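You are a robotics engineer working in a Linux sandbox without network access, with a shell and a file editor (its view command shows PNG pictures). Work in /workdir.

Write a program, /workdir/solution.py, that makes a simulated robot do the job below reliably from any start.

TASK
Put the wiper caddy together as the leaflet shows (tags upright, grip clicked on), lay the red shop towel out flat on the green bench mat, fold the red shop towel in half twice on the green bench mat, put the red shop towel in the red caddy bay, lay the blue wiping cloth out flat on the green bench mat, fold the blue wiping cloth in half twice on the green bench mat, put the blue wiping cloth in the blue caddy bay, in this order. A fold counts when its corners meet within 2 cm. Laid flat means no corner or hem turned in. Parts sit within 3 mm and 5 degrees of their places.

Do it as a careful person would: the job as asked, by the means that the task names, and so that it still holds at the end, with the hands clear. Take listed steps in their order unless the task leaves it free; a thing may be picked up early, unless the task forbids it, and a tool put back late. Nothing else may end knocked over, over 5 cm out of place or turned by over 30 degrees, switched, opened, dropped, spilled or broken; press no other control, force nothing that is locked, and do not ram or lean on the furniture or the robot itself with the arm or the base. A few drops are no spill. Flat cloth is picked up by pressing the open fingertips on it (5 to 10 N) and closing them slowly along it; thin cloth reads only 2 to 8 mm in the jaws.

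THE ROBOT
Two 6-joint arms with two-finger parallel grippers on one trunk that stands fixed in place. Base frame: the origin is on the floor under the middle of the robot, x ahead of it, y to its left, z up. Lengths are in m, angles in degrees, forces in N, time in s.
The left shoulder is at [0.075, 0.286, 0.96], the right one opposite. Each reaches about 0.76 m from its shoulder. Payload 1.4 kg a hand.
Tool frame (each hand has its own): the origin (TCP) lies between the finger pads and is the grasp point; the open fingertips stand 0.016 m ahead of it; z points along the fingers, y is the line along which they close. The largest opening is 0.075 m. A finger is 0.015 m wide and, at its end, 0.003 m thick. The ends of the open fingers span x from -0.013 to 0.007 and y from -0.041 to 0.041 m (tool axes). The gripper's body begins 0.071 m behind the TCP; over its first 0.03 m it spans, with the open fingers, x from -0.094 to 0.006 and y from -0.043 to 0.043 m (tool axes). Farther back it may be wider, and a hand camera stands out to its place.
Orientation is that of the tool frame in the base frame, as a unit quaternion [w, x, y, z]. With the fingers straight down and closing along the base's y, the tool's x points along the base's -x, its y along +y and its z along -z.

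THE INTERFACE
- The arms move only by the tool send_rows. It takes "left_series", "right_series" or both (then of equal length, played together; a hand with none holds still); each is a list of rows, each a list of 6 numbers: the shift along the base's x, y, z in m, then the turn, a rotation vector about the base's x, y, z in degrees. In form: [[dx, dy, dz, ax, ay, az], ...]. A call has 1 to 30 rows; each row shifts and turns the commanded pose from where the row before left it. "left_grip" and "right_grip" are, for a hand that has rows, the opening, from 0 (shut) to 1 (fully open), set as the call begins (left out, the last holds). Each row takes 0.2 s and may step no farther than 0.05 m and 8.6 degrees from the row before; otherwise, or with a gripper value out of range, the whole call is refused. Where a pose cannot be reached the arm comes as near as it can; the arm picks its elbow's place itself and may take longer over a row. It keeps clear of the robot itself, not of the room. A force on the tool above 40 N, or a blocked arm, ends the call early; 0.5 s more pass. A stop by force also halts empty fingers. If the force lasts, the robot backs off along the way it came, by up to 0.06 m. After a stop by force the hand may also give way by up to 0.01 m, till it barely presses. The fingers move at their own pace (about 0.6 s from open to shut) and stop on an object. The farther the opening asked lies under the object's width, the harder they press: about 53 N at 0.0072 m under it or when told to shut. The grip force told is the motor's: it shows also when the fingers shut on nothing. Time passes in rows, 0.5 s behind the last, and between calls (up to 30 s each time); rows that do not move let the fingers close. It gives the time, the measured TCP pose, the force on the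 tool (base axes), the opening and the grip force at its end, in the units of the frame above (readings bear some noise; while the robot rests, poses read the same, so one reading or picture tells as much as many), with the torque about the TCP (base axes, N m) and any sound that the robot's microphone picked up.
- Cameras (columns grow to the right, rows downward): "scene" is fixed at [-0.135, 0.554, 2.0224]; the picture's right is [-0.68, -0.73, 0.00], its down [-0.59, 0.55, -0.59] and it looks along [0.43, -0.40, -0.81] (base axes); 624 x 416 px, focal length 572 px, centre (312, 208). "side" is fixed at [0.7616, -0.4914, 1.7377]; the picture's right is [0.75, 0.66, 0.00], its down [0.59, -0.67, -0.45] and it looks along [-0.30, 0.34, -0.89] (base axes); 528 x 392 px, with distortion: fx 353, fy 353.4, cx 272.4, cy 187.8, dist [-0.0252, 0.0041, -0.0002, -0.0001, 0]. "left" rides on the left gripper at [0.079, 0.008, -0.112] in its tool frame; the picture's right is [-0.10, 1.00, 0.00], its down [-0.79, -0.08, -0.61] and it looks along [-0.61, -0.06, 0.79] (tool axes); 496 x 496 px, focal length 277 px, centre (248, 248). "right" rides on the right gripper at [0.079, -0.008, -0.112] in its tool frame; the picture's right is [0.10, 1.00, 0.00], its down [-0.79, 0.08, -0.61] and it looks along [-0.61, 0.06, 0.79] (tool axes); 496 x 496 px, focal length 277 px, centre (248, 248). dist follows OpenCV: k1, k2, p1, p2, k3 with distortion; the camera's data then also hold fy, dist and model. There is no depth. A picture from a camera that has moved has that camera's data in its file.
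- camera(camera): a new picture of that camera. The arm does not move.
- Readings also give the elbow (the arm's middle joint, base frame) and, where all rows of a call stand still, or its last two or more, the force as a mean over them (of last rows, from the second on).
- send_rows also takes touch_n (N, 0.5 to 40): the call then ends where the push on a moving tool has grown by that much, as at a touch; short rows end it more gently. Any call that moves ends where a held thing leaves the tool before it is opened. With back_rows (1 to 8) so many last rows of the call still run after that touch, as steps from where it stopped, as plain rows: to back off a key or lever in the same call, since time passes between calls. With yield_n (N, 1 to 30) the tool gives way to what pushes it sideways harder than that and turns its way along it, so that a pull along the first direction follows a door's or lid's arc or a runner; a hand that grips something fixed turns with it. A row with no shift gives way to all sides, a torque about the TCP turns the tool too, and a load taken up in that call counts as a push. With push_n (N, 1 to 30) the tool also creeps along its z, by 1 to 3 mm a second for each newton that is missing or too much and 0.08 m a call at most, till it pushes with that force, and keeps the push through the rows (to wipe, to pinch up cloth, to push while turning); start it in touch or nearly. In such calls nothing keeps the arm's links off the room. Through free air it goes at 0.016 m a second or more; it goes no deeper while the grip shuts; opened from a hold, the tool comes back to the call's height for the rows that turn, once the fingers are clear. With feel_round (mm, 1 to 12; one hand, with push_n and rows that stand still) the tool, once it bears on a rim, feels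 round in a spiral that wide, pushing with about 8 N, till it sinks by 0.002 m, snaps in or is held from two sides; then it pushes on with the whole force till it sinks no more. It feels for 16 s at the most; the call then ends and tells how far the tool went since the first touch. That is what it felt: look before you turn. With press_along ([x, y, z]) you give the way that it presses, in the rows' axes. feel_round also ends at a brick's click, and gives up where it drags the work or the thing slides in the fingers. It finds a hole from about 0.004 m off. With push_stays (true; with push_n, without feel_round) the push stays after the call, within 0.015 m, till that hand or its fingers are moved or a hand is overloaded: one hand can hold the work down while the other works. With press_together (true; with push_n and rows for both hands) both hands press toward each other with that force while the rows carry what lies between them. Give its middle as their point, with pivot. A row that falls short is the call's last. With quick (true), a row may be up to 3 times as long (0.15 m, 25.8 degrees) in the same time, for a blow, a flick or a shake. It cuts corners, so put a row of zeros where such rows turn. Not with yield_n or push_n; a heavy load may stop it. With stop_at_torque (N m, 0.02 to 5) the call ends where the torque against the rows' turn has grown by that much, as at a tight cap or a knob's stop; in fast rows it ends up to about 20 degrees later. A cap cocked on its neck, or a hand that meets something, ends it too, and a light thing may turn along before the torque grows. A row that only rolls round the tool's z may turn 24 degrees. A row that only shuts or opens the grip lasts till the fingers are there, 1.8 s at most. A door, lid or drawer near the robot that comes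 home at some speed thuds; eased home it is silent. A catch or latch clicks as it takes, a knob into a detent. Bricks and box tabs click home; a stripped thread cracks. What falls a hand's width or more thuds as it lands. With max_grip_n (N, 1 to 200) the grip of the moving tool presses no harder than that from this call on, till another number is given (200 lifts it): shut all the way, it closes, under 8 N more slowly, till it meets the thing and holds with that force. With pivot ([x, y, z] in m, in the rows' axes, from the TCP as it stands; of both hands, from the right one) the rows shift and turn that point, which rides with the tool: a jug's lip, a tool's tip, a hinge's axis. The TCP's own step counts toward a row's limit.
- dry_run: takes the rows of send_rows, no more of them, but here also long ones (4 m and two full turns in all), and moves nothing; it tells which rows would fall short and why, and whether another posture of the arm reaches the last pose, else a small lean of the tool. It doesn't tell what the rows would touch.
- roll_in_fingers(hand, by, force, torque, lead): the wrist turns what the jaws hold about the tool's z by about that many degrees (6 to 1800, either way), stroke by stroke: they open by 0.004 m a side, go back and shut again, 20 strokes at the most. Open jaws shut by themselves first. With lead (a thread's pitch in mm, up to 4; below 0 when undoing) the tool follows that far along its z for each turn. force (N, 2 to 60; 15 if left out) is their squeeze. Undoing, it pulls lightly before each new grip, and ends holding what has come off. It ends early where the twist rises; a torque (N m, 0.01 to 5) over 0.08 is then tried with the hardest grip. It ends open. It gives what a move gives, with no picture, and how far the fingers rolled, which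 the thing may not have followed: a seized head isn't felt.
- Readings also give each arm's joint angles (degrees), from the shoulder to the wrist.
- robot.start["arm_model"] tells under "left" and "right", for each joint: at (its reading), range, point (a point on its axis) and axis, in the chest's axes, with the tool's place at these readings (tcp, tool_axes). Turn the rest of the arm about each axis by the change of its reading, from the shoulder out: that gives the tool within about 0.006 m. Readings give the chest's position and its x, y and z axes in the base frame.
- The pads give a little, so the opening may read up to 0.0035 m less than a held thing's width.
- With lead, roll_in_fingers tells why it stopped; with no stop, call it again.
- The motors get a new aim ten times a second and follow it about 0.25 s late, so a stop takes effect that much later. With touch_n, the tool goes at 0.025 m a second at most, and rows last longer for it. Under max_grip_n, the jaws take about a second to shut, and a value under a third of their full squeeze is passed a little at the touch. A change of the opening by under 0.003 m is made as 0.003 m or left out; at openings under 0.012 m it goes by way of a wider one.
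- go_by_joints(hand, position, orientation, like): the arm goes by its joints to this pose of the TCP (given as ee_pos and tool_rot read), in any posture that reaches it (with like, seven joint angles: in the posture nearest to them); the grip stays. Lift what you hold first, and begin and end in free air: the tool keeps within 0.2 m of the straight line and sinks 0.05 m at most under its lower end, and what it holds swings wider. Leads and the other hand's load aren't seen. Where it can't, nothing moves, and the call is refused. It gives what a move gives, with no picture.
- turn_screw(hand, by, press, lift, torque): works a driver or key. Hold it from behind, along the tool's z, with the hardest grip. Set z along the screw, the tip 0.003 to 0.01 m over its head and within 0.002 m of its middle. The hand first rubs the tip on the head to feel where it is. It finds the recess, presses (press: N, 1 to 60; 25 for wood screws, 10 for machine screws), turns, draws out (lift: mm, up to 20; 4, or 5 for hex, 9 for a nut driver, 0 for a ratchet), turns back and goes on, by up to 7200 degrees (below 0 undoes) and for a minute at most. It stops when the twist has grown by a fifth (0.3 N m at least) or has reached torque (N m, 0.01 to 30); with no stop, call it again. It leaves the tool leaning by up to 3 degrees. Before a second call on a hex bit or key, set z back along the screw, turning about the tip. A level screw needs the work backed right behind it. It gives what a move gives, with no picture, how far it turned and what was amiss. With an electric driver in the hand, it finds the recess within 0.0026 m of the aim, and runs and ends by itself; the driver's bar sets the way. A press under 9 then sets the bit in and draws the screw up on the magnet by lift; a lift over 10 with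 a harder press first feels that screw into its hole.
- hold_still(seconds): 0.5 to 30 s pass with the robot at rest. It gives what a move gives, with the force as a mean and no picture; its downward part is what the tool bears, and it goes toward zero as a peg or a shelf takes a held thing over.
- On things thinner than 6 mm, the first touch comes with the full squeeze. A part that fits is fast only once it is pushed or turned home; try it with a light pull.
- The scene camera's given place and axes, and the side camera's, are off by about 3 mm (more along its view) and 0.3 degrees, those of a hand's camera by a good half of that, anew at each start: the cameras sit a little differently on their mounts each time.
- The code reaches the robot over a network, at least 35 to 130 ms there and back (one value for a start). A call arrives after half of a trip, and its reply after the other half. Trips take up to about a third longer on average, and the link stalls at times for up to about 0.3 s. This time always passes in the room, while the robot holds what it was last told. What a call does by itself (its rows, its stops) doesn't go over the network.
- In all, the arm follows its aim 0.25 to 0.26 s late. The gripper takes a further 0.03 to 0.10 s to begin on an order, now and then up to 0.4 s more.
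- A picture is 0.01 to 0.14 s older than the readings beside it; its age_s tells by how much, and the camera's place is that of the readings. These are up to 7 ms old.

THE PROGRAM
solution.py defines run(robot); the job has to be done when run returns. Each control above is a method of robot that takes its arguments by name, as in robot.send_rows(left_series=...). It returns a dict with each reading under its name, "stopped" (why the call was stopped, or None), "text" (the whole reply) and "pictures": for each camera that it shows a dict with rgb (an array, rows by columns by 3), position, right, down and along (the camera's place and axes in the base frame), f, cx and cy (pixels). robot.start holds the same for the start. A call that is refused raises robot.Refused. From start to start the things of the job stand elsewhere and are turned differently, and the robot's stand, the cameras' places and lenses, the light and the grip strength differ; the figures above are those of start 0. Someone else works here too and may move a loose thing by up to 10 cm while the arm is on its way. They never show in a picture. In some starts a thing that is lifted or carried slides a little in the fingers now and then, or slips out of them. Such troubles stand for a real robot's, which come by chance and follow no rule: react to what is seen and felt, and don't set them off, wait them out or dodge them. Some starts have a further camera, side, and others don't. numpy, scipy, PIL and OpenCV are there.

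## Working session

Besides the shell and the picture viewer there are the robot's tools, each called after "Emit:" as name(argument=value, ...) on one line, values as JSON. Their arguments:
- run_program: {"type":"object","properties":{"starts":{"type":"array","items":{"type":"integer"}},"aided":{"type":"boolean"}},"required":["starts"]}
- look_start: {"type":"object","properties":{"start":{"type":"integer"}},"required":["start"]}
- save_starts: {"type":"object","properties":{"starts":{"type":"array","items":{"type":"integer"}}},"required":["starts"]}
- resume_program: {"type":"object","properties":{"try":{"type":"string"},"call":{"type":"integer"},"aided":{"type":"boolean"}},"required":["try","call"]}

Start 0 reads:
time: 0.0
left_ee_pos: [0.2663, 0.0638, 1.0112]
left_tool_rot: [0.003, 0.001, 1.0, -0.001]
left_ft_force: [-0.6, 0.1, 0.3]
left_moment: [-0.02, -0.01, 0.01]
left_opening: 0.075
left_grip_force: 0.0
left_joint angles: [43.4, 16.2, 0.0, 78.8, 84.7, 90.2, 43.3]
left_elbow: [0.1281, 0.2361, 1.214]
right_ee_pos: [0.2464, -0.4793, 0.9784]
right_tool_rot: [-0.001, 0.001, 1.0, -0.007]
right_ft_force: [0.5, 0.3, 0.2]
right_moment: [-0.03, 0.02, 0.0]
right_opening: 0.075
right_grip_force: 0.1
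right_joint angles: [-37.5, 3.9, 0.0, 100.9, 74.8, 90.6, -37.4]
right_elbow: [0.0901, -0.323, 1.2229]
chest position: [-0.0, -0.0, 0.9598]
chest axes: [[1.0, -0.0004, 0.0], [0.0004, 1.0, 0.0], [0.0, 0.0, 1.0]]
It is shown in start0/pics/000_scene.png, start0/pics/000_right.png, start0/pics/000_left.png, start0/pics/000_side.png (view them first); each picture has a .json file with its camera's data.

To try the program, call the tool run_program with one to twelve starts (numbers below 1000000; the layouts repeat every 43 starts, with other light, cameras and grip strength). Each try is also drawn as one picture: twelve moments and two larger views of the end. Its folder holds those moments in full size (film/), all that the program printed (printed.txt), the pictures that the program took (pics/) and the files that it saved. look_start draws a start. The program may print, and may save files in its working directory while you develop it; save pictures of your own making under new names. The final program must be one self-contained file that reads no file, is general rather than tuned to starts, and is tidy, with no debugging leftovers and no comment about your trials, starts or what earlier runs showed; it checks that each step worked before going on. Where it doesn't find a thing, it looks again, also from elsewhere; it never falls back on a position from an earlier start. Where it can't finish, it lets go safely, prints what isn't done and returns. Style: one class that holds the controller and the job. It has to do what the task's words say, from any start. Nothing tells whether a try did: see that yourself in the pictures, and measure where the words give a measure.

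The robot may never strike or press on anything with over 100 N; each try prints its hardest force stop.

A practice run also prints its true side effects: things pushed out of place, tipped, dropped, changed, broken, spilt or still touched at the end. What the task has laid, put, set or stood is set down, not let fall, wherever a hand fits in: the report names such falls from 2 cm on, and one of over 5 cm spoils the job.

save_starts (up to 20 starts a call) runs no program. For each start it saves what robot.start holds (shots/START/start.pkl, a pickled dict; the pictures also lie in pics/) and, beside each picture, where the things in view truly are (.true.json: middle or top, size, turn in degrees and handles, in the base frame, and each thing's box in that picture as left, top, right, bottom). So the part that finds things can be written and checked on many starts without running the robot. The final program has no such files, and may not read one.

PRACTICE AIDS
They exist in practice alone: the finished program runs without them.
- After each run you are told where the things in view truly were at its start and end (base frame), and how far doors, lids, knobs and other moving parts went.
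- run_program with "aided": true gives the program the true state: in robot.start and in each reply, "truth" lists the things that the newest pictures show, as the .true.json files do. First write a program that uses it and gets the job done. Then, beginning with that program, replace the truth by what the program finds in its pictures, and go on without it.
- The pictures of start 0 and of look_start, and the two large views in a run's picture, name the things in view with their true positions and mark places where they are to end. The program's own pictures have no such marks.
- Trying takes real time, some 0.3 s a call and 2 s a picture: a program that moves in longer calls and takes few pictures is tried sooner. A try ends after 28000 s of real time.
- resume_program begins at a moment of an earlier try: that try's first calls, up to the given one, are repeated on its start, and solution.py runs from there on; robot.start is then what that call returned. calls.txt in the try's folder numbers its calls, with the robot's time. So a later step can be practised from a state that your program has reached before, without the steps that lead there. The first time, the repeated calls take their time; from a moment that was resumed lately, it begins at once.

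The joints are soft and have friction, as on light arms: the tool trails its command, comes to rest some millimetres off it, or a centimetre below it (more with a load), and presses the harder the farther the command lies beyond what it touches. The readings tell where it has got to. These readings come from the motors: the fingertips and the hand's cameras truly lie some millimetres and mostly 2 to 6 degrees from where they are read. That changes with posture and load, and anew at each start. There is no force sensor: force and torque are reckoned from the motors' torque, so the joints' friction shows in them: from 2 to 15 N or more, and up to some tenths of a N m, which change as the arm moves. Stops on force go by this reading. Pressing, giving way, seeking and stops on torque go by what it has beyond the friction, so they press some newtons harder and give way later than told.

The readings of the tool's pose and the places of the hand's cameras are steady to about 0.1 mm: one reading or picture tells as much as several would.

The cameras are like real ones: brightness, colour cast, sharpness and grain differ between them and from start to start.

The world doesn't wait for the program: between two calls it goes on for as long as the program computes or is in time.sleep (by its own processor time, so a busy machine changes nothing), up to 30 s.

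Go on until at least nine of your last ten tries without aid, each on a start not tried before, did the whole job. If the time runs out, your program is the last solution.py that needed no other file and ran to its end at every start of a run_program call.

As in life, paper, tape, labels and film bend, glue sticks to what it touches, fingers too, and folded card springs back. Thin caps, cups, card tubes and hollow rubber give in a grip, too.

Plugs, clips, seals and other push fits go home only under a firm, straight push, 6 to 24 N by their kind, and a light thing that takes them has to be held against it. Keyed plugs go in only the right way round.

```bash
cd /workdir && ls -laR . | head -60 && cat start0/pics/*.json && nproc && free -g && python3 -V
```

```text
.:
total 16
drwxr-xr-x  4 agent agent 4096 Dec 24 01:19 .
drwxr-xr-x 22 root  root  4096 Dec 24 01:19 ..
drwxr-xr-x  2 agent agent 4096 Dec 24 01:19 pics
drwxr-xr-x  3 agent agent 4096 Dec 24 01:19 start0

./pics:
total 8
drwxr-xr-x 2 agent agent 4096 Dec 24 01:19 .
drwxr-xr-x 4 agent agent 4096 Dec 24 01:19 ..

./start0:
total 12
drwxr-xr-x 3 agent agent 4096 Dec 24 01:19 .
drwxr-xr-x 4 agent agent 4096 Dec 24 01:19 ..
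drwxr-xr-x 2 agent agent 4096 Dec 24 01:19 pics

./start0/pics:
total 1392
drwxr-xr-x 2 agent agent   4096 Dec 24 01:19 .
drwxr-xr-x 3 agent agent   4096 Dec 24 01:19 ..
-rw-r--r-- 1 agent agent    198 Jan  1  1970 000_left.json
-rw-r--r-- 1 agent agent 335128 Jan  1  1970 000_left.png
-rw-r--r-- 1 agent agent    199 Jan  1  1970 000_right.json
-rw-r--r-- 1 agent agent 357635 Jan  1  1970 000_right.png
-rw-r--r-- 1 agent agent    198 Jan  1  1970 000_scene.json
-rw-r--r-- 1 agent agent 346507 Jan  1  1970 000_scene.png
-rw-r--r-- 1 agent agent    276 Jan  1  1970 000_side.json
-rw-r--r-- 1 agent agent 354468 Jan  1  1970 000_side.png
{"position": [0.1862, 0.0716, 1.1223], "right": [0.1004, 0.995, -0.0001], "down": [0.7837, -0.0789, 0.616], "along": [0.6129, -0.0619, -0.7877], "f": 277.1, "cx": 248.0, "cy": 248.0, "age_s": 0.032}{"position": [0.1679, -0.4854, 1.0899], "right": [-0.0949, 0.9954, -0.0118], "down": [0.788, 0.0823, 0.6102], "along": [0.6084, 0.0486, -0.7922], "f": 277.1, "cx": 248.0, "cy": 248.0, "age_s": 0.051}{"position": [-0.135, 0.554, 2.0224], "right": [-0.6812, -0.7321, 0.0], "down": [-0.5936, 0.5524, -0.5852], "along": [0.4284, -0.3987, -0.8109], "f": 571.5, "cx": 312.0, "cy": 208.0, "age_s": 0.081}{"position": [0.7616, -0.4914, 1.7377], "right": [0.7485, 0.6632, 0.0], "down": [0.591, -0.667, -0.4537], "along": [-0.3009, 0.3396, -0.8912], "f": 353.0, "cx": 272.4, "cy": 187.8, "fy": 353.4, "dist": [-0.0252, 0.0041, -0.0002, -0.0001, 0], "model": "radial", "age_s": 0.044}2
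               total        used        free      shared  buff/cache   available
Mem:               3           0           3           0           0           3
Swap:              0           0           0
Python 3.13.15
```

View /workdir/start0/pics/000_scene.png

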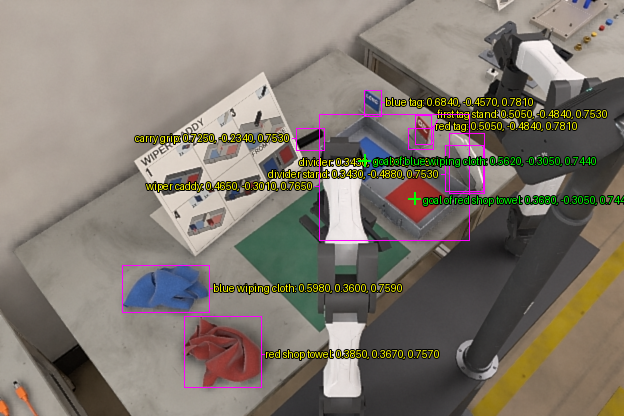

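View /workdir/start0/pics/000_side.png

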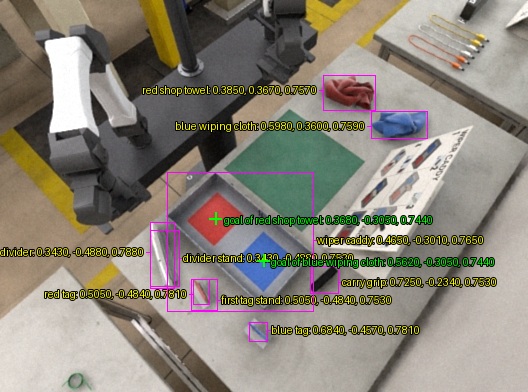

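View /workdir/start0/pics/000_left.png

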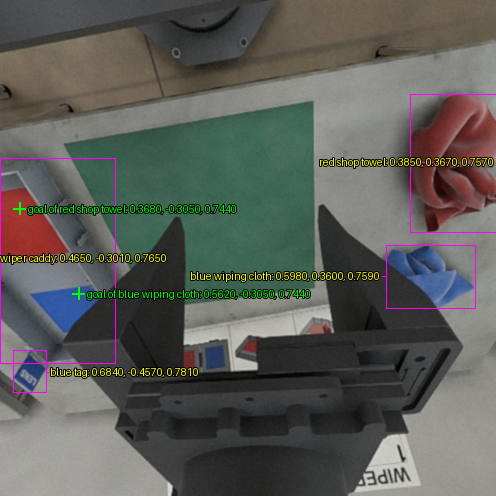

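View /workdir/start0/pics/000_right.png

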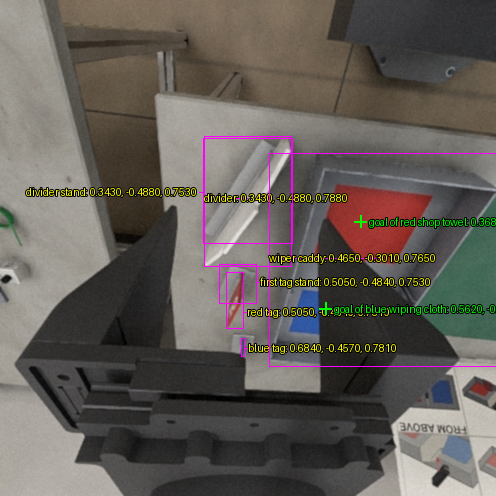

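Emit:
save_starts(starts=[0,1,2,3,4,5,6,7,8,9,10,11,12,13,14,15,16,17,18,19])

```text
shots/0: start.pkl, pics/000_scene.true.json, pics/000_right.true.json, pics/000_left.true.json, pics/000_side.true.json
shots/1: start.pkl, pics/000_scene.true.json, pics/000_right.true.json, pics/000_left.true.json, pics/000_side.true.json
shots/2: start.pkl, pics/000_scene.true.json, pics/000_right.true.json, pics/000_left.true.json, pics/000_side.true.json
shots/3: start.pkl, pics/000_scene.true.json, pics/000_right.true.json, pics/000_left.true.json, pics/000_side.true.json
shots/4: start.pkl, pics/000_scene.true.json, pics/000_right.true.json, pics/000_left.true.json, pics/000_side.true.json
shots/5: start.pkl, pics/000_scene.true.json, pics/000_right.true.json, pics/000_left.true.json, pics/000_side.true.json
shots/6: start.pkl, pics/000_scene.true.json, pics/000_right.true.json, pics/000_left.true.json, pics/000_side.true.json
shots/7: start.pkl, pics/000_scene.true.json, pics/000_right.true.json, pics/000_left.true.json, pics/000_side.true.json
shots/8: start.pkl, pics/000_scene.true.json, pics/000_right.true.json, pics/000_left.true.json, pics/000_side.true.json
shots/9: start.pkl, pics/000_scene.true.json, pics/000_right.true.json, pics/000_left.true.json, pics/000_side.true.json
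shots/10: start.pkl, pics/000_scene.true.json, pics/000_right.true.json, pics/000_left.true.json, pics/000_side.true.json
shots/11: start.pkl, pics/000_scene.true.json, pics/000_right.true.json, pics/000_left.true.json, pics/000_side.true.json
shots/12: start.pkl, pics/000_scene.true.json, pics/000_right.true.json, pics/000_left.true.json, pics/000_side.true.json
shots/13: start.pkl, pics/000_scene.true.json, pics/000_right.true.json, pics/000_left.true.json, pics/000_side.true.json
shots/14: start.pkl, pics/000_scene.true.json, pics/000_right.true.json, pics/000_left.true.json, pics/000_side.true.json
shots/15: start.pkl, pics/000_scene.true.json, pics/000_right.true.json, pics/000_left.true.json, pics/000_side.true.json
shots/16: start.pkl, pics/000_scene.true.json, pics/000_right.true.json, pics/000_left.true.json, pics/000_side.true.json
shots/17: start.pkl, pics/000_scene.true.json, pics/000_right.true.json, pics/000_left.true.json, pics/000_side.true.json
shots/18: start.pkl, pics/000_scene.true.json, pics/000_right.true.json, pics/000_left.true.json, pics/000_side.true.json
shots/19: start.pkl, pics/000_scene.true.json, pics/000_right.true.json, pics/000_left.true.json, pics/000_side.true.json
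```

```bash
cd /workdir && ls -R shots/0 && cat shots/0/pics/000_scene.true.json; echo; cat shots/0/pics/000_side.true.json; echo; python3 -c "
import pickle,pprint
d=pickle.load(open('shots/0/start.pkl','rb'))
for k,v in d.items():
    if k=='pictures':
        for c,p in v.items(): print(c,{a:(b.shape if a=='rgb' else b) for a,b in p.items()})
    else: print(k,':'); pprint.pprint(v,width=200)
"; pip list 2>/dev/null
```

```text
shots/0:
pics
start.pkl

shots/0/pics:
000_left.json
000_left.png
000_left.true.json
000_right.json
000_right.png
000_right.true.json
000_scene.json
000_scene.png
000_scene.true.json
000_side.json
000_side.png
000_side.true.json
{"time_s": 0.0, "things": [{"name": "divider", "centre": [0.343, -0.488, 0.788], "size": [0.192, 0.005, 0.084], "yaw": -26.0, "tilt": 0, "foot_top_z": [0.746, 0.83], "box": [449, 133, 484, 193]}, {"name": "red tag", "centre": [0.505, -0.484, 0.781], "size": [0.06, 0.004, 0.07], "yaw": -14.0, "tilt": 0, "foot_top_z": [0.746, 0.816], "box": [415, 115, 431, 144]}, {"name": "blue tag", "centre": [0.684, -0.457, 0.781], "size": [0.06, 0.004, 0.07], "yaw": 1.0, "tilt": 0, "foot_top_z": [0.746, 0.816], "box": [364, 90, 381, 116]}, {"name": "carry grip", "centre": [0.725, -0.234, 0.753], "size": [0.09, 0.024, 0.026], "yaw": 82.0, "tilt": 0, "foot_top_z": [0.74, 0.766], "box": [296, 128, 324, 150]}, {"name": "red shop towel", "centre": [0.385, 0.367, 0.757], "corners": [[0.323, 0.296, 0.741], [0.484, 0.347, 0.751], [0.437, 0.429, 0.753], [0.285, 0.358, 0.749]], "top_z": 0.798, "own_corners": [[0.421, 0.393, 0.741], [0.484, 0.347, 0.751], [0.322, 0.344, 0.741], [0.343, 0.448, 0.748]], "lies_open": 0.26, "box": [184, 316, 261, 387]}, {"name": "green bench mat", "top": [0.425, 0.0, 0.742], "size": [0.33, 0.33], "yaw": -90.0}, {"name":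 "red caddy bay", "top": [0.368, -0.305, 0.744], "size": [0.19, 0.182], "yaw": -90.0}, {"name": "blue wiping cloth", "centre": [0.598, 0.36, 0.759], "corners": [[0.587, 0.279, 0.753], [0.663, 0.379, 0.759], [0.641, 0.471, 0.747], [0.516, 0.359, 0.752]], "top_z": 0.792, "own_corners": [[0.52, 0.364, 0.741], [0.518, 0.301, 0.741], [0.587, 0.279, 0.753], [0.63, 0.467, 0.741]], "lies_open": 0.23, "box": [122, 265, 209, 312]}, {"name": "blue caddy bay", "top": [0.562, -0.305, 0.744], "size": [0.19, 0.182], "yaw": -90.0}, {"name": "divider stand", "centre": [0.343, -0.488, 0.753], "size": [0.16, 0.044, 0.026], "yaw": -26.0, "tilt": 0, "foot_top_z": [0.74, 0.766], "box": [445, 145, 483, 191]}, {"name": "first tag stand", "centre": [0.505, -0.484, 0.753], "size": [0.07, 0.044, 0.026], "yaw": -14.0, "tilt": 0, "foot_top_z": [0.74, 0.766], "box": [408, 128, 433, 149]}, {"name": "wiper caddy", "centre": [0.465, -0.301, 0.765], "size": [0.208, 0.386, 0.05], "yaw": -90.0, "tilt": 0, "foot_top_z": [0.74, 0.79], "box": [319, 114, 469, 240]}]}
{"time_s": 0.0, "things": [{"name": "divider", "centre": [0.343, -0.488, 0.788], "size": [0.192, 0.005, 0.084], "yaw": -26.0, "tilt": 0, "foot_top_z": [0.746, 0.83], "box": [150, 222, 174, 288]}, {"name": "red tag", "centre": [0.505, -0.484, 0.781], "size": [0.06, 0.004, 0.07], "yaw": -14.0, "tilt": 0, "foot_top_z": [0.746, 0.816], "box": [193, 279, 209, 304]}, {"name": "blue tag", "centre": [0.684, -0.457, 0.781], "size": [0.06, 0.004, 0.07], "yaw": 1.0, "tilt": 0, "foot_top_z": [0.746, 0.816], "box": [249, 322, 267, 341]}, {"name": "carry grip", "centre": [0.725, -0.234, 0.753], "size": [0.09, 0.024, 0.026], "yaw": 82.0, "tilt": 0, "foot_top_z": [0.74, 0.766], "box": [310, 266, 338, 293]}, {"name": "red shop towel", "centre": [0.385, 0.367, 0.757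], "corners": [[0.323, 0.296, 0.741], [0.484, 0.347, 0.751], [0.437, 0.429, 0.753], [0.285, 0.358, 0.749]], "top_z": 0.798, "own_corners": [[0.421, 0.393, 0.741], [0.484, 0.347, 0.751], [0.322, 0.344, 0.741], [0.343, 0.448, 0.748]], "lies_open": 0.26, "box": [323, 75, 375, 110]}, {"name": "green bench mat", "top": [0.425, 0.0, 0.742], "size": [0.33, 0.33], "yaw": -90.0}, {"name": "red caddy bay", "top": [0.368, -0.305, 0.744], "size": [0.19, 0.182], "yaw": -90.0}, {"name": "blue wiping cloth", "centre": [0.598, 0.36, 0.759], "corners": [[0.587, 0.279, 0.753], [0.663, 0.379, 0.759], [0.641, 0.471, 0.747], [0.516, 0.359, 0.752]], "top_z": 0.792, "own_corners": [[0.52, 0.364, 0.741], [0.518, 0.301, 0.741], [0.587, 0.279, 0.753], [0.63, 0.467, 0.741]], "lies_open": 0.23, "box": [371, 111, 427, 138]}, {"name": "blue caddy bay", "top": [0.562, -0.305, 0.744], "size": [0.19, 0.182], "yaw": -90.0}, {"name": "divider stand", "centre": [0.343, -0.488, 0.753], "size": [0.16, 0.044, 0.026], "yaw": -26.0, "tilt": 0, "foot_top_z": [0.74, 0.766], "box": [150, 230, 179, 286]}, {"name": "first tag stand", "centre": [0.505, -0.484, 0.753], "size": [0.07, 0.044, 0.026], "yaw": -14.0, "tilt": 0, "foot_top_z": [0.74, 0.766], "box": [191, 279, 217, 310]}, {"name": "wiper caddy", "centre": [0.465, -0.301, 0.765], "size": [0.208, 0.386, 0.05], "yaw": -90.0, "tilt": 0, "foot_top_z": [0.74, 0.79], "box": [167, 172, 313, 311]}]}
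stopped :
None
text :
('time: 0.0\n'
 'left_ee_pos: [0.2663, 0.0638, 1.0112]\n'
 'left_tool_rot: [0.003, 0.001, 1.0, -0.001]\n'
 'left_ft_force: [-0.6, 0.1, 0.3]\n'
 'left_moment: [-0.02, -0.01, 0.01]\n'
 'left_opening: 0.075\n'
 'left_grip_force: 0.0\n'
 'left_joint angles: [43.4, 16.2, 0.0, 78.8, 84.7, 90.2, 43.3]\n'
 'left_elbow: [0.1281, 0.2361, 1.214]\n'
 'right_ee_pos: [0.2464, -0.4793, 0.9784]\n'
 'right_tool_rot: [-0.001, 0.001, 1.0, -0.007]\n'
 'right_ft_force: [0.5, 0.3, 0.2]\n'
 'right_moment: [-0.03, 0.02, 0.0]\n'
 'right_opening: 0.075\n'
 'right_grip_force: 0.1\n'
 'right_joint angles: [-37.5, 3.9, 0.0, 100.9, 74.8, 90.6, -37.4]\n'
 'right_elbow: [0.0901, -0.323, 1.2229]\n'
 'chest position: [-0.0, -0.0, 0.9598]\n'
 'chest axes: [[1.0, -0.0004, 0.0], [0.0004, 1.0, 0.0], [0.0, 0.0, 1.0]]')
time :
0.0
left_ee_pos :
[0.2663, 0.0638, 1.0112]
left_tool_rot :
[0.003, 0.001, 1.0, -0.001]
left_ft_force :
[-0.6, 0.1, 0.3]
left_moment :
[-0.02, -0.01, 0.01]
left_opening :
0.075
left_grip_force :
0.0
left_joint angles :
[43.4, 16.2, 0.0, 78.8, 84.7, 90.2, 43.3]
left_elbow :
[0.1281, 0.2361, 1.214]
right_ee_pos :
[0.2464, -0.4793, 0.9784]
right_tool_rot :
[-0.001, 0.001, 1.0, -0.007]
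right_ft_force :
[0.5, 0.3, 0.2]
right_moment :
[-0.03, 0.02, 0.0]
right_opening :
0.075
right_grip_force :
0.1
right_joint angles :
[-37.5, 3.9, 0.0, 100.9, 74.8, 90.6, -37.4]
right_elbow :
[0.0901, -0.323, 1.2229]
chest position :
[-0.0, -0.0, 0.9598]
chest axes :
[[1.0, -0.0004, 0.0], [0.0004, 1.0, 0.0], [0.0, 0.0, 1.0]]
scene {'position': array([-0.135 ,  0.554 ,  2.0224]), 'right': array([-0.6812, -0.7321,  0.    ]), 'down': array([-0.5936,  0.5524, -0.5852]), 'along': array([ 0.4284, -0.3987, -0.8109]), 'f': 571.5, 'cx': 312.0, 'cy': 208.0, 'age_s': 0.081, 'rgb': (416, 624, 3)}
right {'position': array([ 0.1679, -0.4854,  1.0899]), 'right': array([-0.0949,  0.9954, -0.0118]), 'down': array([0.788 , 0.0823, 0.6102]), 'along': array([ 0.6084,  0.0486, -0.7922]), 'f': 277.1, 'cx': 248.0, 'cy': 248.0, 'age_s': 0.051, 'rgb': (496, 496, 3)}
left {'position': array([0.1862, 0.0716, 1.1223]), 'right': array([ 1.004e-01,  9.950e-01, -1.000e-04]), 'down': array([ 0.7837, -0.0789,  0.616 ]), 'along': array([ 0.6129, -0.0619, -0.7877]), 'f': 277.1, 'cx': 248.0, 'cy': 248.0, 'age_s': 0.032, 'rgb': (496, 496, 3)}
side {'position': array([ 0.7616, -0.4914,  1.7377]), 'right': array([0.7485, 0.6632, 0.    ]), 'down': array([ 0.591 , -0.667 , -0.4537]), 'along': array([-0.3009,  0.3396, -0.8912]), 'f': 353.0, 'cx': 272.4, 'cy': 187.8, 'fy': 353.4, 'dist': array([-0.0252,  0.0041, -0.0002, -0.0001,  0.    ]), 'model': 'radial', 'age_s': 0.044, 'rgb': (392, 528, 3)}
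arm_model :
{'left': {'at': [43.42, 16.2, 0.0, 78.85, 84.68, 90.15, 43.31],
          'axis': [[0.0, 0.0, -1.0], [0.6874, 0.7263, 0.0], [0.0, 0.0, 0.0], [0.6874, 0.7263, 0.0], [0.6874, 0.7263, 0.0], [0.7263, -0.6874, 0.0049], [-0.0054, 0.0014, 1.0]],
          'point': [[0.06, 0.3, -0.0409], [0.0745, 0.2862, 0.0], [0.0745, 0.2862, 0.0], [0.128, 0.2356, 0.2535], [0.3091, 0.0642, 0.2918], [0.338, 0.0369, 0.2179], [0.3095, 0.064, 0.1825]],
          'range': [[-148.0, 173.0], [-88.0, 118.0], [0.0, 0.0], [2.0, 175.0], [-88.0, 88.0], [2.0, 178.0], [-118.0, 118.0]],
          'slides': [False, False, False, False, False, False, False],
          'tcp': [0.2663, 0.0639, 0.0512],
          'tool_axes': [[-1.0, 0.002, -0.0054], [0.002, 1.0, -0.0014], [0.0054, -0.0014, -1.0]]},
 'right': {'at': [-37.48, 3.95, 0.0, 100.87, 74.77, 90.64, -37.37],
           'axis': [[0.0, 0.0, 1.0], [0.6085, 0.7936, 0.0], [0.0, 0.0, 0.0], [0.6085, 0.7936, 0.0], [0.6085, 0.7936, 0.0], [-0.7935, 0.6085, -0.0071], [-0.0012, -0.0132, -0.9999]],
           'point': [[0.06, -0.3, -0.0409], [0.0759, -0.3122, 0.0], [0.0759, -0.3122, 0.0], [0.0903, -0.3232, 0.2634], [0.2904, -0.4767, 0.2587], [0.3222, -0.5011, 0.185], [0.2908, -0.4775, 0.1494]],
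           'range': [[-148.0, 173.0], [-88.0, 118.0], [0.0, 0.0], [2.0, 175.0], [-88.0, 88.0], [2.0, 178.0], [-118.0, 118.0]],
           'slides': [False, False, False, False, False, False, False],
           'tcp': [0.2467, -0.4791, 0.0185],
           'tool_axes': [[-1.0, 0.002, 0.0012], [0.002, 0.9999, -0.0133], [-0.0012, -0.0132, -0.9999]]}}
```

```bash
cd /workdir && mkdir -p tools v && cat > tools/mont.py <<'E'
import sys,cv2,numpy as np
def montage(ims,cols,scale=1):
    h=max(i.shape[0] for i in ims); w=max(i.shape[1] for i in ims)
    rows=(len(ims)+cols-1)//cols
    M=np.zeros((rows*h,cols*w,3),np.uint8)
    for k,i in enumerate(ims):
        if i.ndim==2: i=cv2.cvtColor(i,cv2.COLOR_GRAY2BGR)
        r,c=divmod(k,cols); M[r*h:r*h+i.shape[0],c*w:c*w+i.shape[1]]=i
    if scale!=1: M=cv2.resize(M,None,fx=scale,fy=scale,interpolation=cv2.INTER_AREA if scale<1 else cv2.INTER_CUBIC)
    return M
if __name__=='__main__':
    out,cols,scale=sys.argv[1],int(sys.argv[2]),float(sys.argv[3])
    ims=[]
    for f in sys.argv[4:]:
        i=cv2.imread(f)
        if scale!=1: i=cv2.resize(i,None,fx=scale,fy=scale,interpolation=cv2.INTER_AREA if scale<1 else cv2.INTER_CUBIC)
        lab='/'.join([p for p in f.split('/') if p not in('pics','film','shots')][-2:])[:-4]
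        cv2.putText(i,lab,(3,12),0,0.42,(0,0,0),3);cv2.putText(i,lab,(3,12),0,0.42,(0,255,255),1); ims.append(i)
    cv2.imwrite(out,montage(ims,cols))
E
python3 tools/mont.py v/a.png 3 1 shots/{0,1,2,3,4,5,6,7,8}/pics/000_scene.png
python3 - <<'E'
import json,glob,pickle
import numpy as np, scipy, cv2
print(np.__version__,scipy.__version__,cv2.__version__)
for s in range(20):
    T={}
    for f in glob.glob(f'shots/{s}/pics/*.true.json'):
        for t in json.load(open(f))['things']: T[t['name']]=t
    d=pickle.load(open(f'shots/{s}/start.pkl','rb'))
    print('==',s,list(d['pictures']),d['pictures']['scene']['position'],d['pictures']['scene']['f'],d['pictures'].get('side',{}).get('position'),d['chest position'],d['left_ee_pos'],d['right_ee_pos'])
    if s<8:
      for n,t in sorted(T.items()):
        print('   ',n,t.get('centre',t.get('top')),t.get('size'),t.get('yaw'),t.get('lies_open',''))
E
which gcc g++ cc clang; python3 -c "import mujoco"; python3 -c "import torch"; python3 -c "import numba";  python3 -c "import sklearn"; python3 -c "import matplotlib"; ls /usr/local/lib/python3.13/site-packages
```

```text
2.3.5 1.16.1 4.12.0
== 0 ['scene', 'right', 'left', 'side'] [-0.135   0.554   2.0224] 571.5 [ 0.7616 -0.4914  1.7377] [-0.0, -0.0, 0.9598] [0.2663, 0.0638, 1.0112] [0.2464, -0.4793, 0.9784]
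    blue caddy bay [0.562, -0.305, 0.744] [0.19, 0.182] -90.0 
    blue tag [0.684, -0.457, 0.781] [0.06, 0.004, 0.07] 1.0 
    blue wiping cloth [0.598, 0.36, 0.759] None None 0.23
    carry grip [0.725, -0.234, 0.753] [0.09, 0.024, 0.026] 82.0 
    divider [0.343, -0.488, 0.788] [0.192, 0.005, 0.084] -26.0 
    divider stand [0.343, -0.488, 0.753] [0.16, 0.044, 0.026] -26.0 
    first tag stand [0.505, -0.484, 0.753] [0.07, 0.044, 0.026] -14.0 
    green bench mat [0.425, 0.0, 0.742] [0.33, 0.33] -90.0 
    red caddy bay [0.368, -0.305, 0.744] [0.19, 0.182] -90.0 
    red shop towel [0.385, 0.367, 0.757] None None 0.26
    red tag [0.505, -0.484, 0.781] [0.06, 0.004, 0.07] -14.0 
    wiper caddy [0.465, -0.301, 0.765] [0.208, 0.386, 0.05] -90.0 
== 1 ['scene', 'right', 'left', 'side'] [0.0964 0.5076 1.6829] 442.6 [-0.1388  0.9211  2.2628] [0.0001, 0.0001, 0.96] [0.3121, 0.1246, 0.961] [0.2457, -0.4811, 0.999]
    blue caddy bay [0.562, -0.305, 0.744] [0.19, 0.182] -90.0 
    blue tag [0.659, -0.488, 0.781] [0.06, 0.004, 0.07] -4.0 
    blue wiping cloth [0.564, 0.319, 0.759] None None 0.22
    carry grip [0.763, -0.277, 0.753] [0.09, 0.024, 0.026] 112.0 
    divider [0.368, -0.459, 0.788] [0.192, 0.005, 0.084] -1.0 
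    divider stand [0.368, -0.459, 0.753] [0.16, 0.044, 0.026] -1.0 
    first tag stand [0.524, -0.501, 0.753] [0.07, 0.044, 0.026] 30.0 
    green bench mat [0.425, 0.0, 0.742] [0.33, 0.33] -90.0 
    red caddy bay [0.368, -0.305, 0.744] [0.19, 0.182] -90.0 
    red shop towel [0.36, 0.344, 0.76] None None 0.24
    red tag [0.524, -0.501, 0.781] [0.06, 0.004, 0.07] 30.0 
    wiper caddy [0.465, -0.301, 0.765] [0.208, 0.386, 0.05] -90.0 
== 2 ['scene', 'right', 'left', 'side'] [ 0.3491 -0.7439  1.6236] 466.2 [0.6813 0.6044 1.6236] [-0.0, 0.0, 0.96] [0.3045, 0.1367, 1.0165] [0.2518, -0.4743, 0.9602]
    blue caddy bay [0.562, -0.305, 0.744] [0.19, 0.182] -90.0 
    blue tag [0.63, -0.497, 0.781] [0.06, 0.004, 0.07] -30.0 
    blue wiping cloth [0.584, 0.342, 0.76] None None 0.24
    carry grip [0.631, -0.025, 0.753] [0.09, 0.024, 0.026] 78.0 
    divider [0.369, -0.472, 0.788] [0.192, 0.005, 0.084] 8.0 
    divider stand [0.369, -0.472, 0.753] [0.16, 0.044, 0.026] 8.0 
    first tag stand [0.52, -0.451, 0.753] [0.07, 0.044, 0.026] -5.0 
    green bench mat [0.425, 0.0, 0.742] [0.33, 0.33] -90.0 
    red caddy bay [0.368, -0.305, 0.744] [0.19, 0.182] -90.0 
    red shop towel [0.363, 0.287, 0.758] None None 0.25
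    red tag [0.52, -0.451, 0.781] [0.06, 0.004, 0.07] -5.0 
    second tag stand [0.63, -0.497, 0.753] [0.07, 0.044, 0.026] -30.0 
    wiper caddy [0.465, -0.301, 0.765] [0.208, 0.386, 0.05] -90.0 
== 3 ['scene', 'right', 'left', 'side'] [ 0.1241 -1.1975  2.2022] 571.5 [-0.2357  0.9885  2.2022] [-0.0001, 0.0, 0.9601] [0.3001, 0.1461, 1.014] [0.2538, -0.4726, 0.9598]
    blue caddy bay [0.562, -0.305, 0.744] [0.19, 0.182] -90.0 
    blue tag [0.749, -0.404, 0.781] [0.06, 0.004, 0.07] 30.0 
    blue wiping cloth [0.616, 0.372, 0.757] None None 0.23
    carry grip [0.669, -0.062, 0.753] [0.09, 0.024, 0.026] 90.0 
    divider [0.36, -0.461, 0.788] [0.192, 0.005, 0.084] -4.0 
    divider stand [0.36, -0.461, 0.753] [0.16, 0.044, 0.026] -4.0 
    first tag stand [0.521, -0.457, 0.753] [0.07, 0.044, 0.026] -16.0 
    green bench mat [0.425, 0.0, 0.742] [0.33, 0.33] -90.0 
    red caddy bay [0.368, -0.305, 0.744] [0.19, 0.182] -90.0 
    red shop towel [0.381, 0.362, 0.757] None None 0.25
    red tag [0.521, -0.457, 0.781] [0.06, 0.004, 0.07] -16.0 
    wiper caddy [0.465, -0.301, 0.765] [0.208, 0.386, 0.05] -90.0 
== 4 ['scene', 'right', 'left', 'side'] [0.0707 0.4244 1.7146] 488.8 [ 0.2404 -0.6497  1.6997] [-0.0, 0.0, 0.9599] [0.2616, 0.0754, 1.0063] [0.2358, -0.4941, 0.96]
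    blue caddy bay [0.562, -0.355, 0.744] [0.19, 0.182] -90.0 
    blue tag [0.597, -0.519, 0.781] [0.06, 0.004, 0.07] -7.0 
    blue wiping cloth [0.582, 0.223, 0.757] None None 0.23
    carry grip [0.625, -0.025, 0.753] [0.09, 0.024, 0.026] 124.0 
    divider [0.35, -0.518, 0.788] [0.192, 0.005, 0.084] 1.0 
    divider stand [0.35, -0.518, 0.753] [0.16, 0.044, 0.026] 1.0 
    first tag stand [0.502, -0.506, 0.753] [0.07, 0.044, 0.026] 6.0 
    green bench mat [0.425, -0.05, 0.742] [0.33, 0.33] -90.0 
    red caddy bay [0.368, -0.355, 0.744] [0.19, 0.182] -90.0 
    red shop towel [0.358, 0.209, 0.755] None None 0.28
    red tag [0.502, -0.506, 0.781] [0.06, 0.004, 0.07] 6.0 
    second tag stand [0.597, -0.519, 0.753] [0.07, 0.044, 0.026] -7.0 
    wiper caddy [0.465, -0.351, 0.765] [0.208, 0.386, 0.05] -90.0 
== 5 ['scene', 'right', 'left', 'side'] [-0.421   0.9675  2.1368] 571.5 [ 0.563  -0.796   1.5721] [0.0001, 0.0, 0.96] [0.3186, 0.1006, 0.9608] [0.2506, -0.4818, 0.9605]
    blue caddy bay [0.562, -0.305, 0.744] [0.19, 0.182] -90.0 
    blue tag [0.649, -0.48, 0.781] [0.06, 0.004, 0.07] 24.0 
    blue wiping cloth [0.628, 0.333, 0.756] None None 0.23
    carry grip [0.64, -0.113, 0.753] [0.09, 0.024, 0.026] -71.0 
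    divider [0.345, -0.498, 0.788] [0.192, 0.005, 0.084] -18.0 
    divider stand [0.345, -0.498, 0.753] [0.16, 0.044, 0.026] -18.0 
    first tag stand [0.503, -0.491, 0.753] [0.07, 0.044, 0.026] 26.0 
    green bench mat [0.425, 0.0, 0.742] [0.33, 0.33] -90.0 
    red caddy bay [0.368, -0.305, 0.744] [0.19, 0.182] -90.0 
    red shop towel [0.369, 0.295, 0.758] None None 0.28
    red tag [0.503, -0.491, 0.781] [0.06, 0.004, 0.07] 26.0 
    second tag stand [0.649, -0.48, 0.753] [0.07, 0.044, 0.026] 24.0 
    wiper caddy [0.465, -0.301, 0.765] [0.208, 0.386, 0.05] -90.0 
== 6 ['scene', 'right', 'left', 'side'] [ 0.0757 -1.4248  1.9616] 571.5 [ 0.8121 -0.7216  1.5162] [-0.0, -0.0001, 0.9599] [0.2654, 0.0624, 0.9611] [0.249, -0.4775, 0.9961]
    blue caddy bay [0.562, -0.305, 0.744] [0.19, 0.182] -90.0 
    blue tag [0.613, -0.479, 0.781] [0.06, 0.004, 0.07] -22.0 
    blue wiping cloth [0.605, 0.383, 0.76] None None 0.25
    carry grip [0.608, -0.112, 0.753] [0.09, 0.024, 0.026] -93.0 
    divider [0.359, -0.489, 0.788] [0.192, 0.005, 0.084] -19.0 
    divider stand [0.359, -0.489, 0.753] [0.16, 0.044, 0.026] -19.0 
    first tag stand [0.507, -0.488, 0.753] [0.07, 0.044, 0.026] 7.0 
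    green bench mat [0.425, 0.0, 0.742] [0.33, 0.33] -90.0 
    red caddy bay [0.368, -0.305, 0.744] [0.19, 0.182] -90.0 
    red shop towel [0.386, 0.341, 0.758] None None 0.24
    red tag [0.507, -0.488, 0.781] [0.06, 0.004, 0.07] 7.0 
    second tag stand [0.613, -0.479, 0.753] [0.07, 0.044, 0.026] -22.0 
    wiper caddy [0.465, -0.301, 0.765] [0.208, 0.386, 0.05] -90.0 
== 7 ['scene', 'right', 'left', 'side'] [ 0.6742 -0.5744  1.7444] 388.1 [0.0921 0.4732 1.7444] [0.0001, 0.0001, 0.96] [0.2653, 0.0625, 1.0032] [0.2501, -0.4782, 1.0092]
    blue caddy bay [0.562, -0.305, 0.744] [0.19, 0.182] -90.0 
    blue tag [0.703, -0.456, 0.781] [0.06, 0.004, 0.07] 9.0 
    blue wiping cloth [0.582, 0.264, 0.755] None None 0.26
    carry grip [0.621, -0.136, 0.753] [0.09, 0.024, 0.026] 57.0 
    divider [0.351, -0.49, 0.788] [0.192, 0.005, 0.084] 21.0 
    divider stand [0.351, -0.49, 0.753] [0.16, 0.044, 0.026] 21.0 
    first tag stand [0.528, -0.46, 0.753] [0.07, 0.044, 0.026] 5.0 
    green bench mat [0.425, 0.0, 0.742] [0.33, 0.33] -90.0 
    red caddy bay [0.368, -0.305, 0.744] [0.19, 0.182] -90.0 
    red shop towel [0.363, 0.343, 0.758] None None 0.27
    red tag [0.528, -0.46, 0.781] [0.06, 0.004, 0.07] 5.0 
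    wiper caddy [0.465, -0.301, 0.765] [0.208, 0.386, 0.05] -90.0 
== 8 ['scene', 'right', 'left', 'side'] [-0.3207 -1.0951  2.1855] 571.5 [0.7357 0.5528 1.5698] [-0.0001, -0.0002, 0.9599] [0.2682, 0.0551, 0.9611] [0.3056, -0.249, 0.9609]
== 9 ['scene', 'right', 'left', 'side'] [-0.2401  0.6038  1.9278] 571.5 [ 0.6241 -0.6158  1.6633] [0.0001, 0.0001, 0.9599] [0.2631, 0.0693, 1.0085] [0.2532, -0.4729, 1.0003]
== 10 ['scene', 'right', 'left', 'side'] [-0.2879  0.9321  2.2101] 571.5 [0.1348 1.0881 1.6247] [0.0001, 0.0001, 0.9599] [0.3159, 0.1032, 0.9635] [0.2525, -0.4742, 0.9594]
== 11 ['scene', 'right', 'left', 'side'] [ 0.629  -1.3279  1.5737] 571.5 [-0.9277 -2.3357  2.3032] [0.0, -0.0, 0.9601] [0.272, -0.0141, 0.9617] [0.1867, -0.5264, 0.9985]
== 12 ['scene', 'right', 'left', 'side'] [ 0.6645 -0.7493  1.5398] 445.9 [0.2848 0.746  1.4662] [0.0001, 0.0001, 0.9598] [0.3174, 0.1053, 0.9605] [0.233, -0.4982, 0.96]
== 13 ['scene', 'right', 'left', 'side'] [ 0.2906 -0.8492  1.5472] 499.1 [ 0.8698 -0.6853  1.5479] [-0.0001, -0.0, 0.9601] [0.2634, 0.0682, 1.0021] [0.2359, -0.4962, 0.9597]
== 14 ['scene', 'right', 'left', 'side'] [-0.176  -1.9328  2.0087] 571.5 [ 0.7403 -0.6991  1.5864] [0.0001, 0.0001, 0.96] [0.306, 0.1334, 0.9853] [0.2517, -0.4788, 0.9601]
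== 15 ['scene', 'right', 'left', 'side'] [0.1276 0.5351 1.7044] 480.6 [ 0.0079 -1.0464  2.2934] [-0.0002, 0.0002, 0.9599] [0.3071, 0.1316, 0.9604] [0.2519, -0.474, 0.9601]
== 16 ['scene', 'right', 'left', 'side'] [0.027  0.6825 1.9899] 571.5 [ 0.7755 -0.7748  1.46  ] [0.0, 0.0, 0.9602] [0.3153, 0.1065, 0.9611] [0.253, -0.4787, 0.9599]
== 17 ['scene', 'right', 'left', 'side'] [ 0.6843 -0.8199  1.4882] 424.0 [-0.3304 -0.7341  1.8572] [0.0001, -0.0001, 0.96] [0.306, 0.1285, 0.9953] [0.2502, -0.4813, 0.96]
== 18 ['scene', 'right', 'left', 'side'] [-0.4023  1.0017  2.1039] 571.5 [ 0.8781 -0.7391  1.479 ] [0.0001, 0.0002, 0.9602] [0.3109, 0.1191, 0.9958] [0.251, -0.4785, 0.9594]
== 19 ['scene', 'right', 'left', 'side'] [ 0.5983 -0.8532  1.4601] 439.7 [0.1612 0.8743 1.8803] [-0.0001, 0.0002, 0.9602] [0.3168, 0.1101, 0.9608] [0.2452, -0.4838, 0.9592]which: no gcc in (/usr/local/sbin:/usr/local/bin:/usr/sbin:/usr/bin:/sbin:/bin)
which: no g++ in (/usr/local/sbin:/usr/local/bin:/usr/sbin:/usr/bin:/sbin:/bin)
which: no cc in (/usr/local/sbin:/usr/local/bin:/usr/sbin:/usr/bin:/sbin:/bin)
which: no clang in (/usr/local/sbin:/usr/local/bin:/usr/sbin:/usr/bin:/sbin:/bin)
Traceback (most recent call last):
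  File "<string>", line 1, in <module>
    import torch
ModuleNotFoundError: No module named 'torch'
Traceback (most recent call last):
  File "<string>", line 1, in <module>
    import numba
ModuleNotFoundError: No module named 'numba'
Traceback (most recent call last):
  File "<string>", line 1, in <module>
    import sklearn
ModuleNotFoundError: No module named 'sklearn'
Traceback (most recent call last):
  File "<string>", line 1, in <module>
    import matplotlib
ModuleNotFoundError: No module named 'matplotlib'
```

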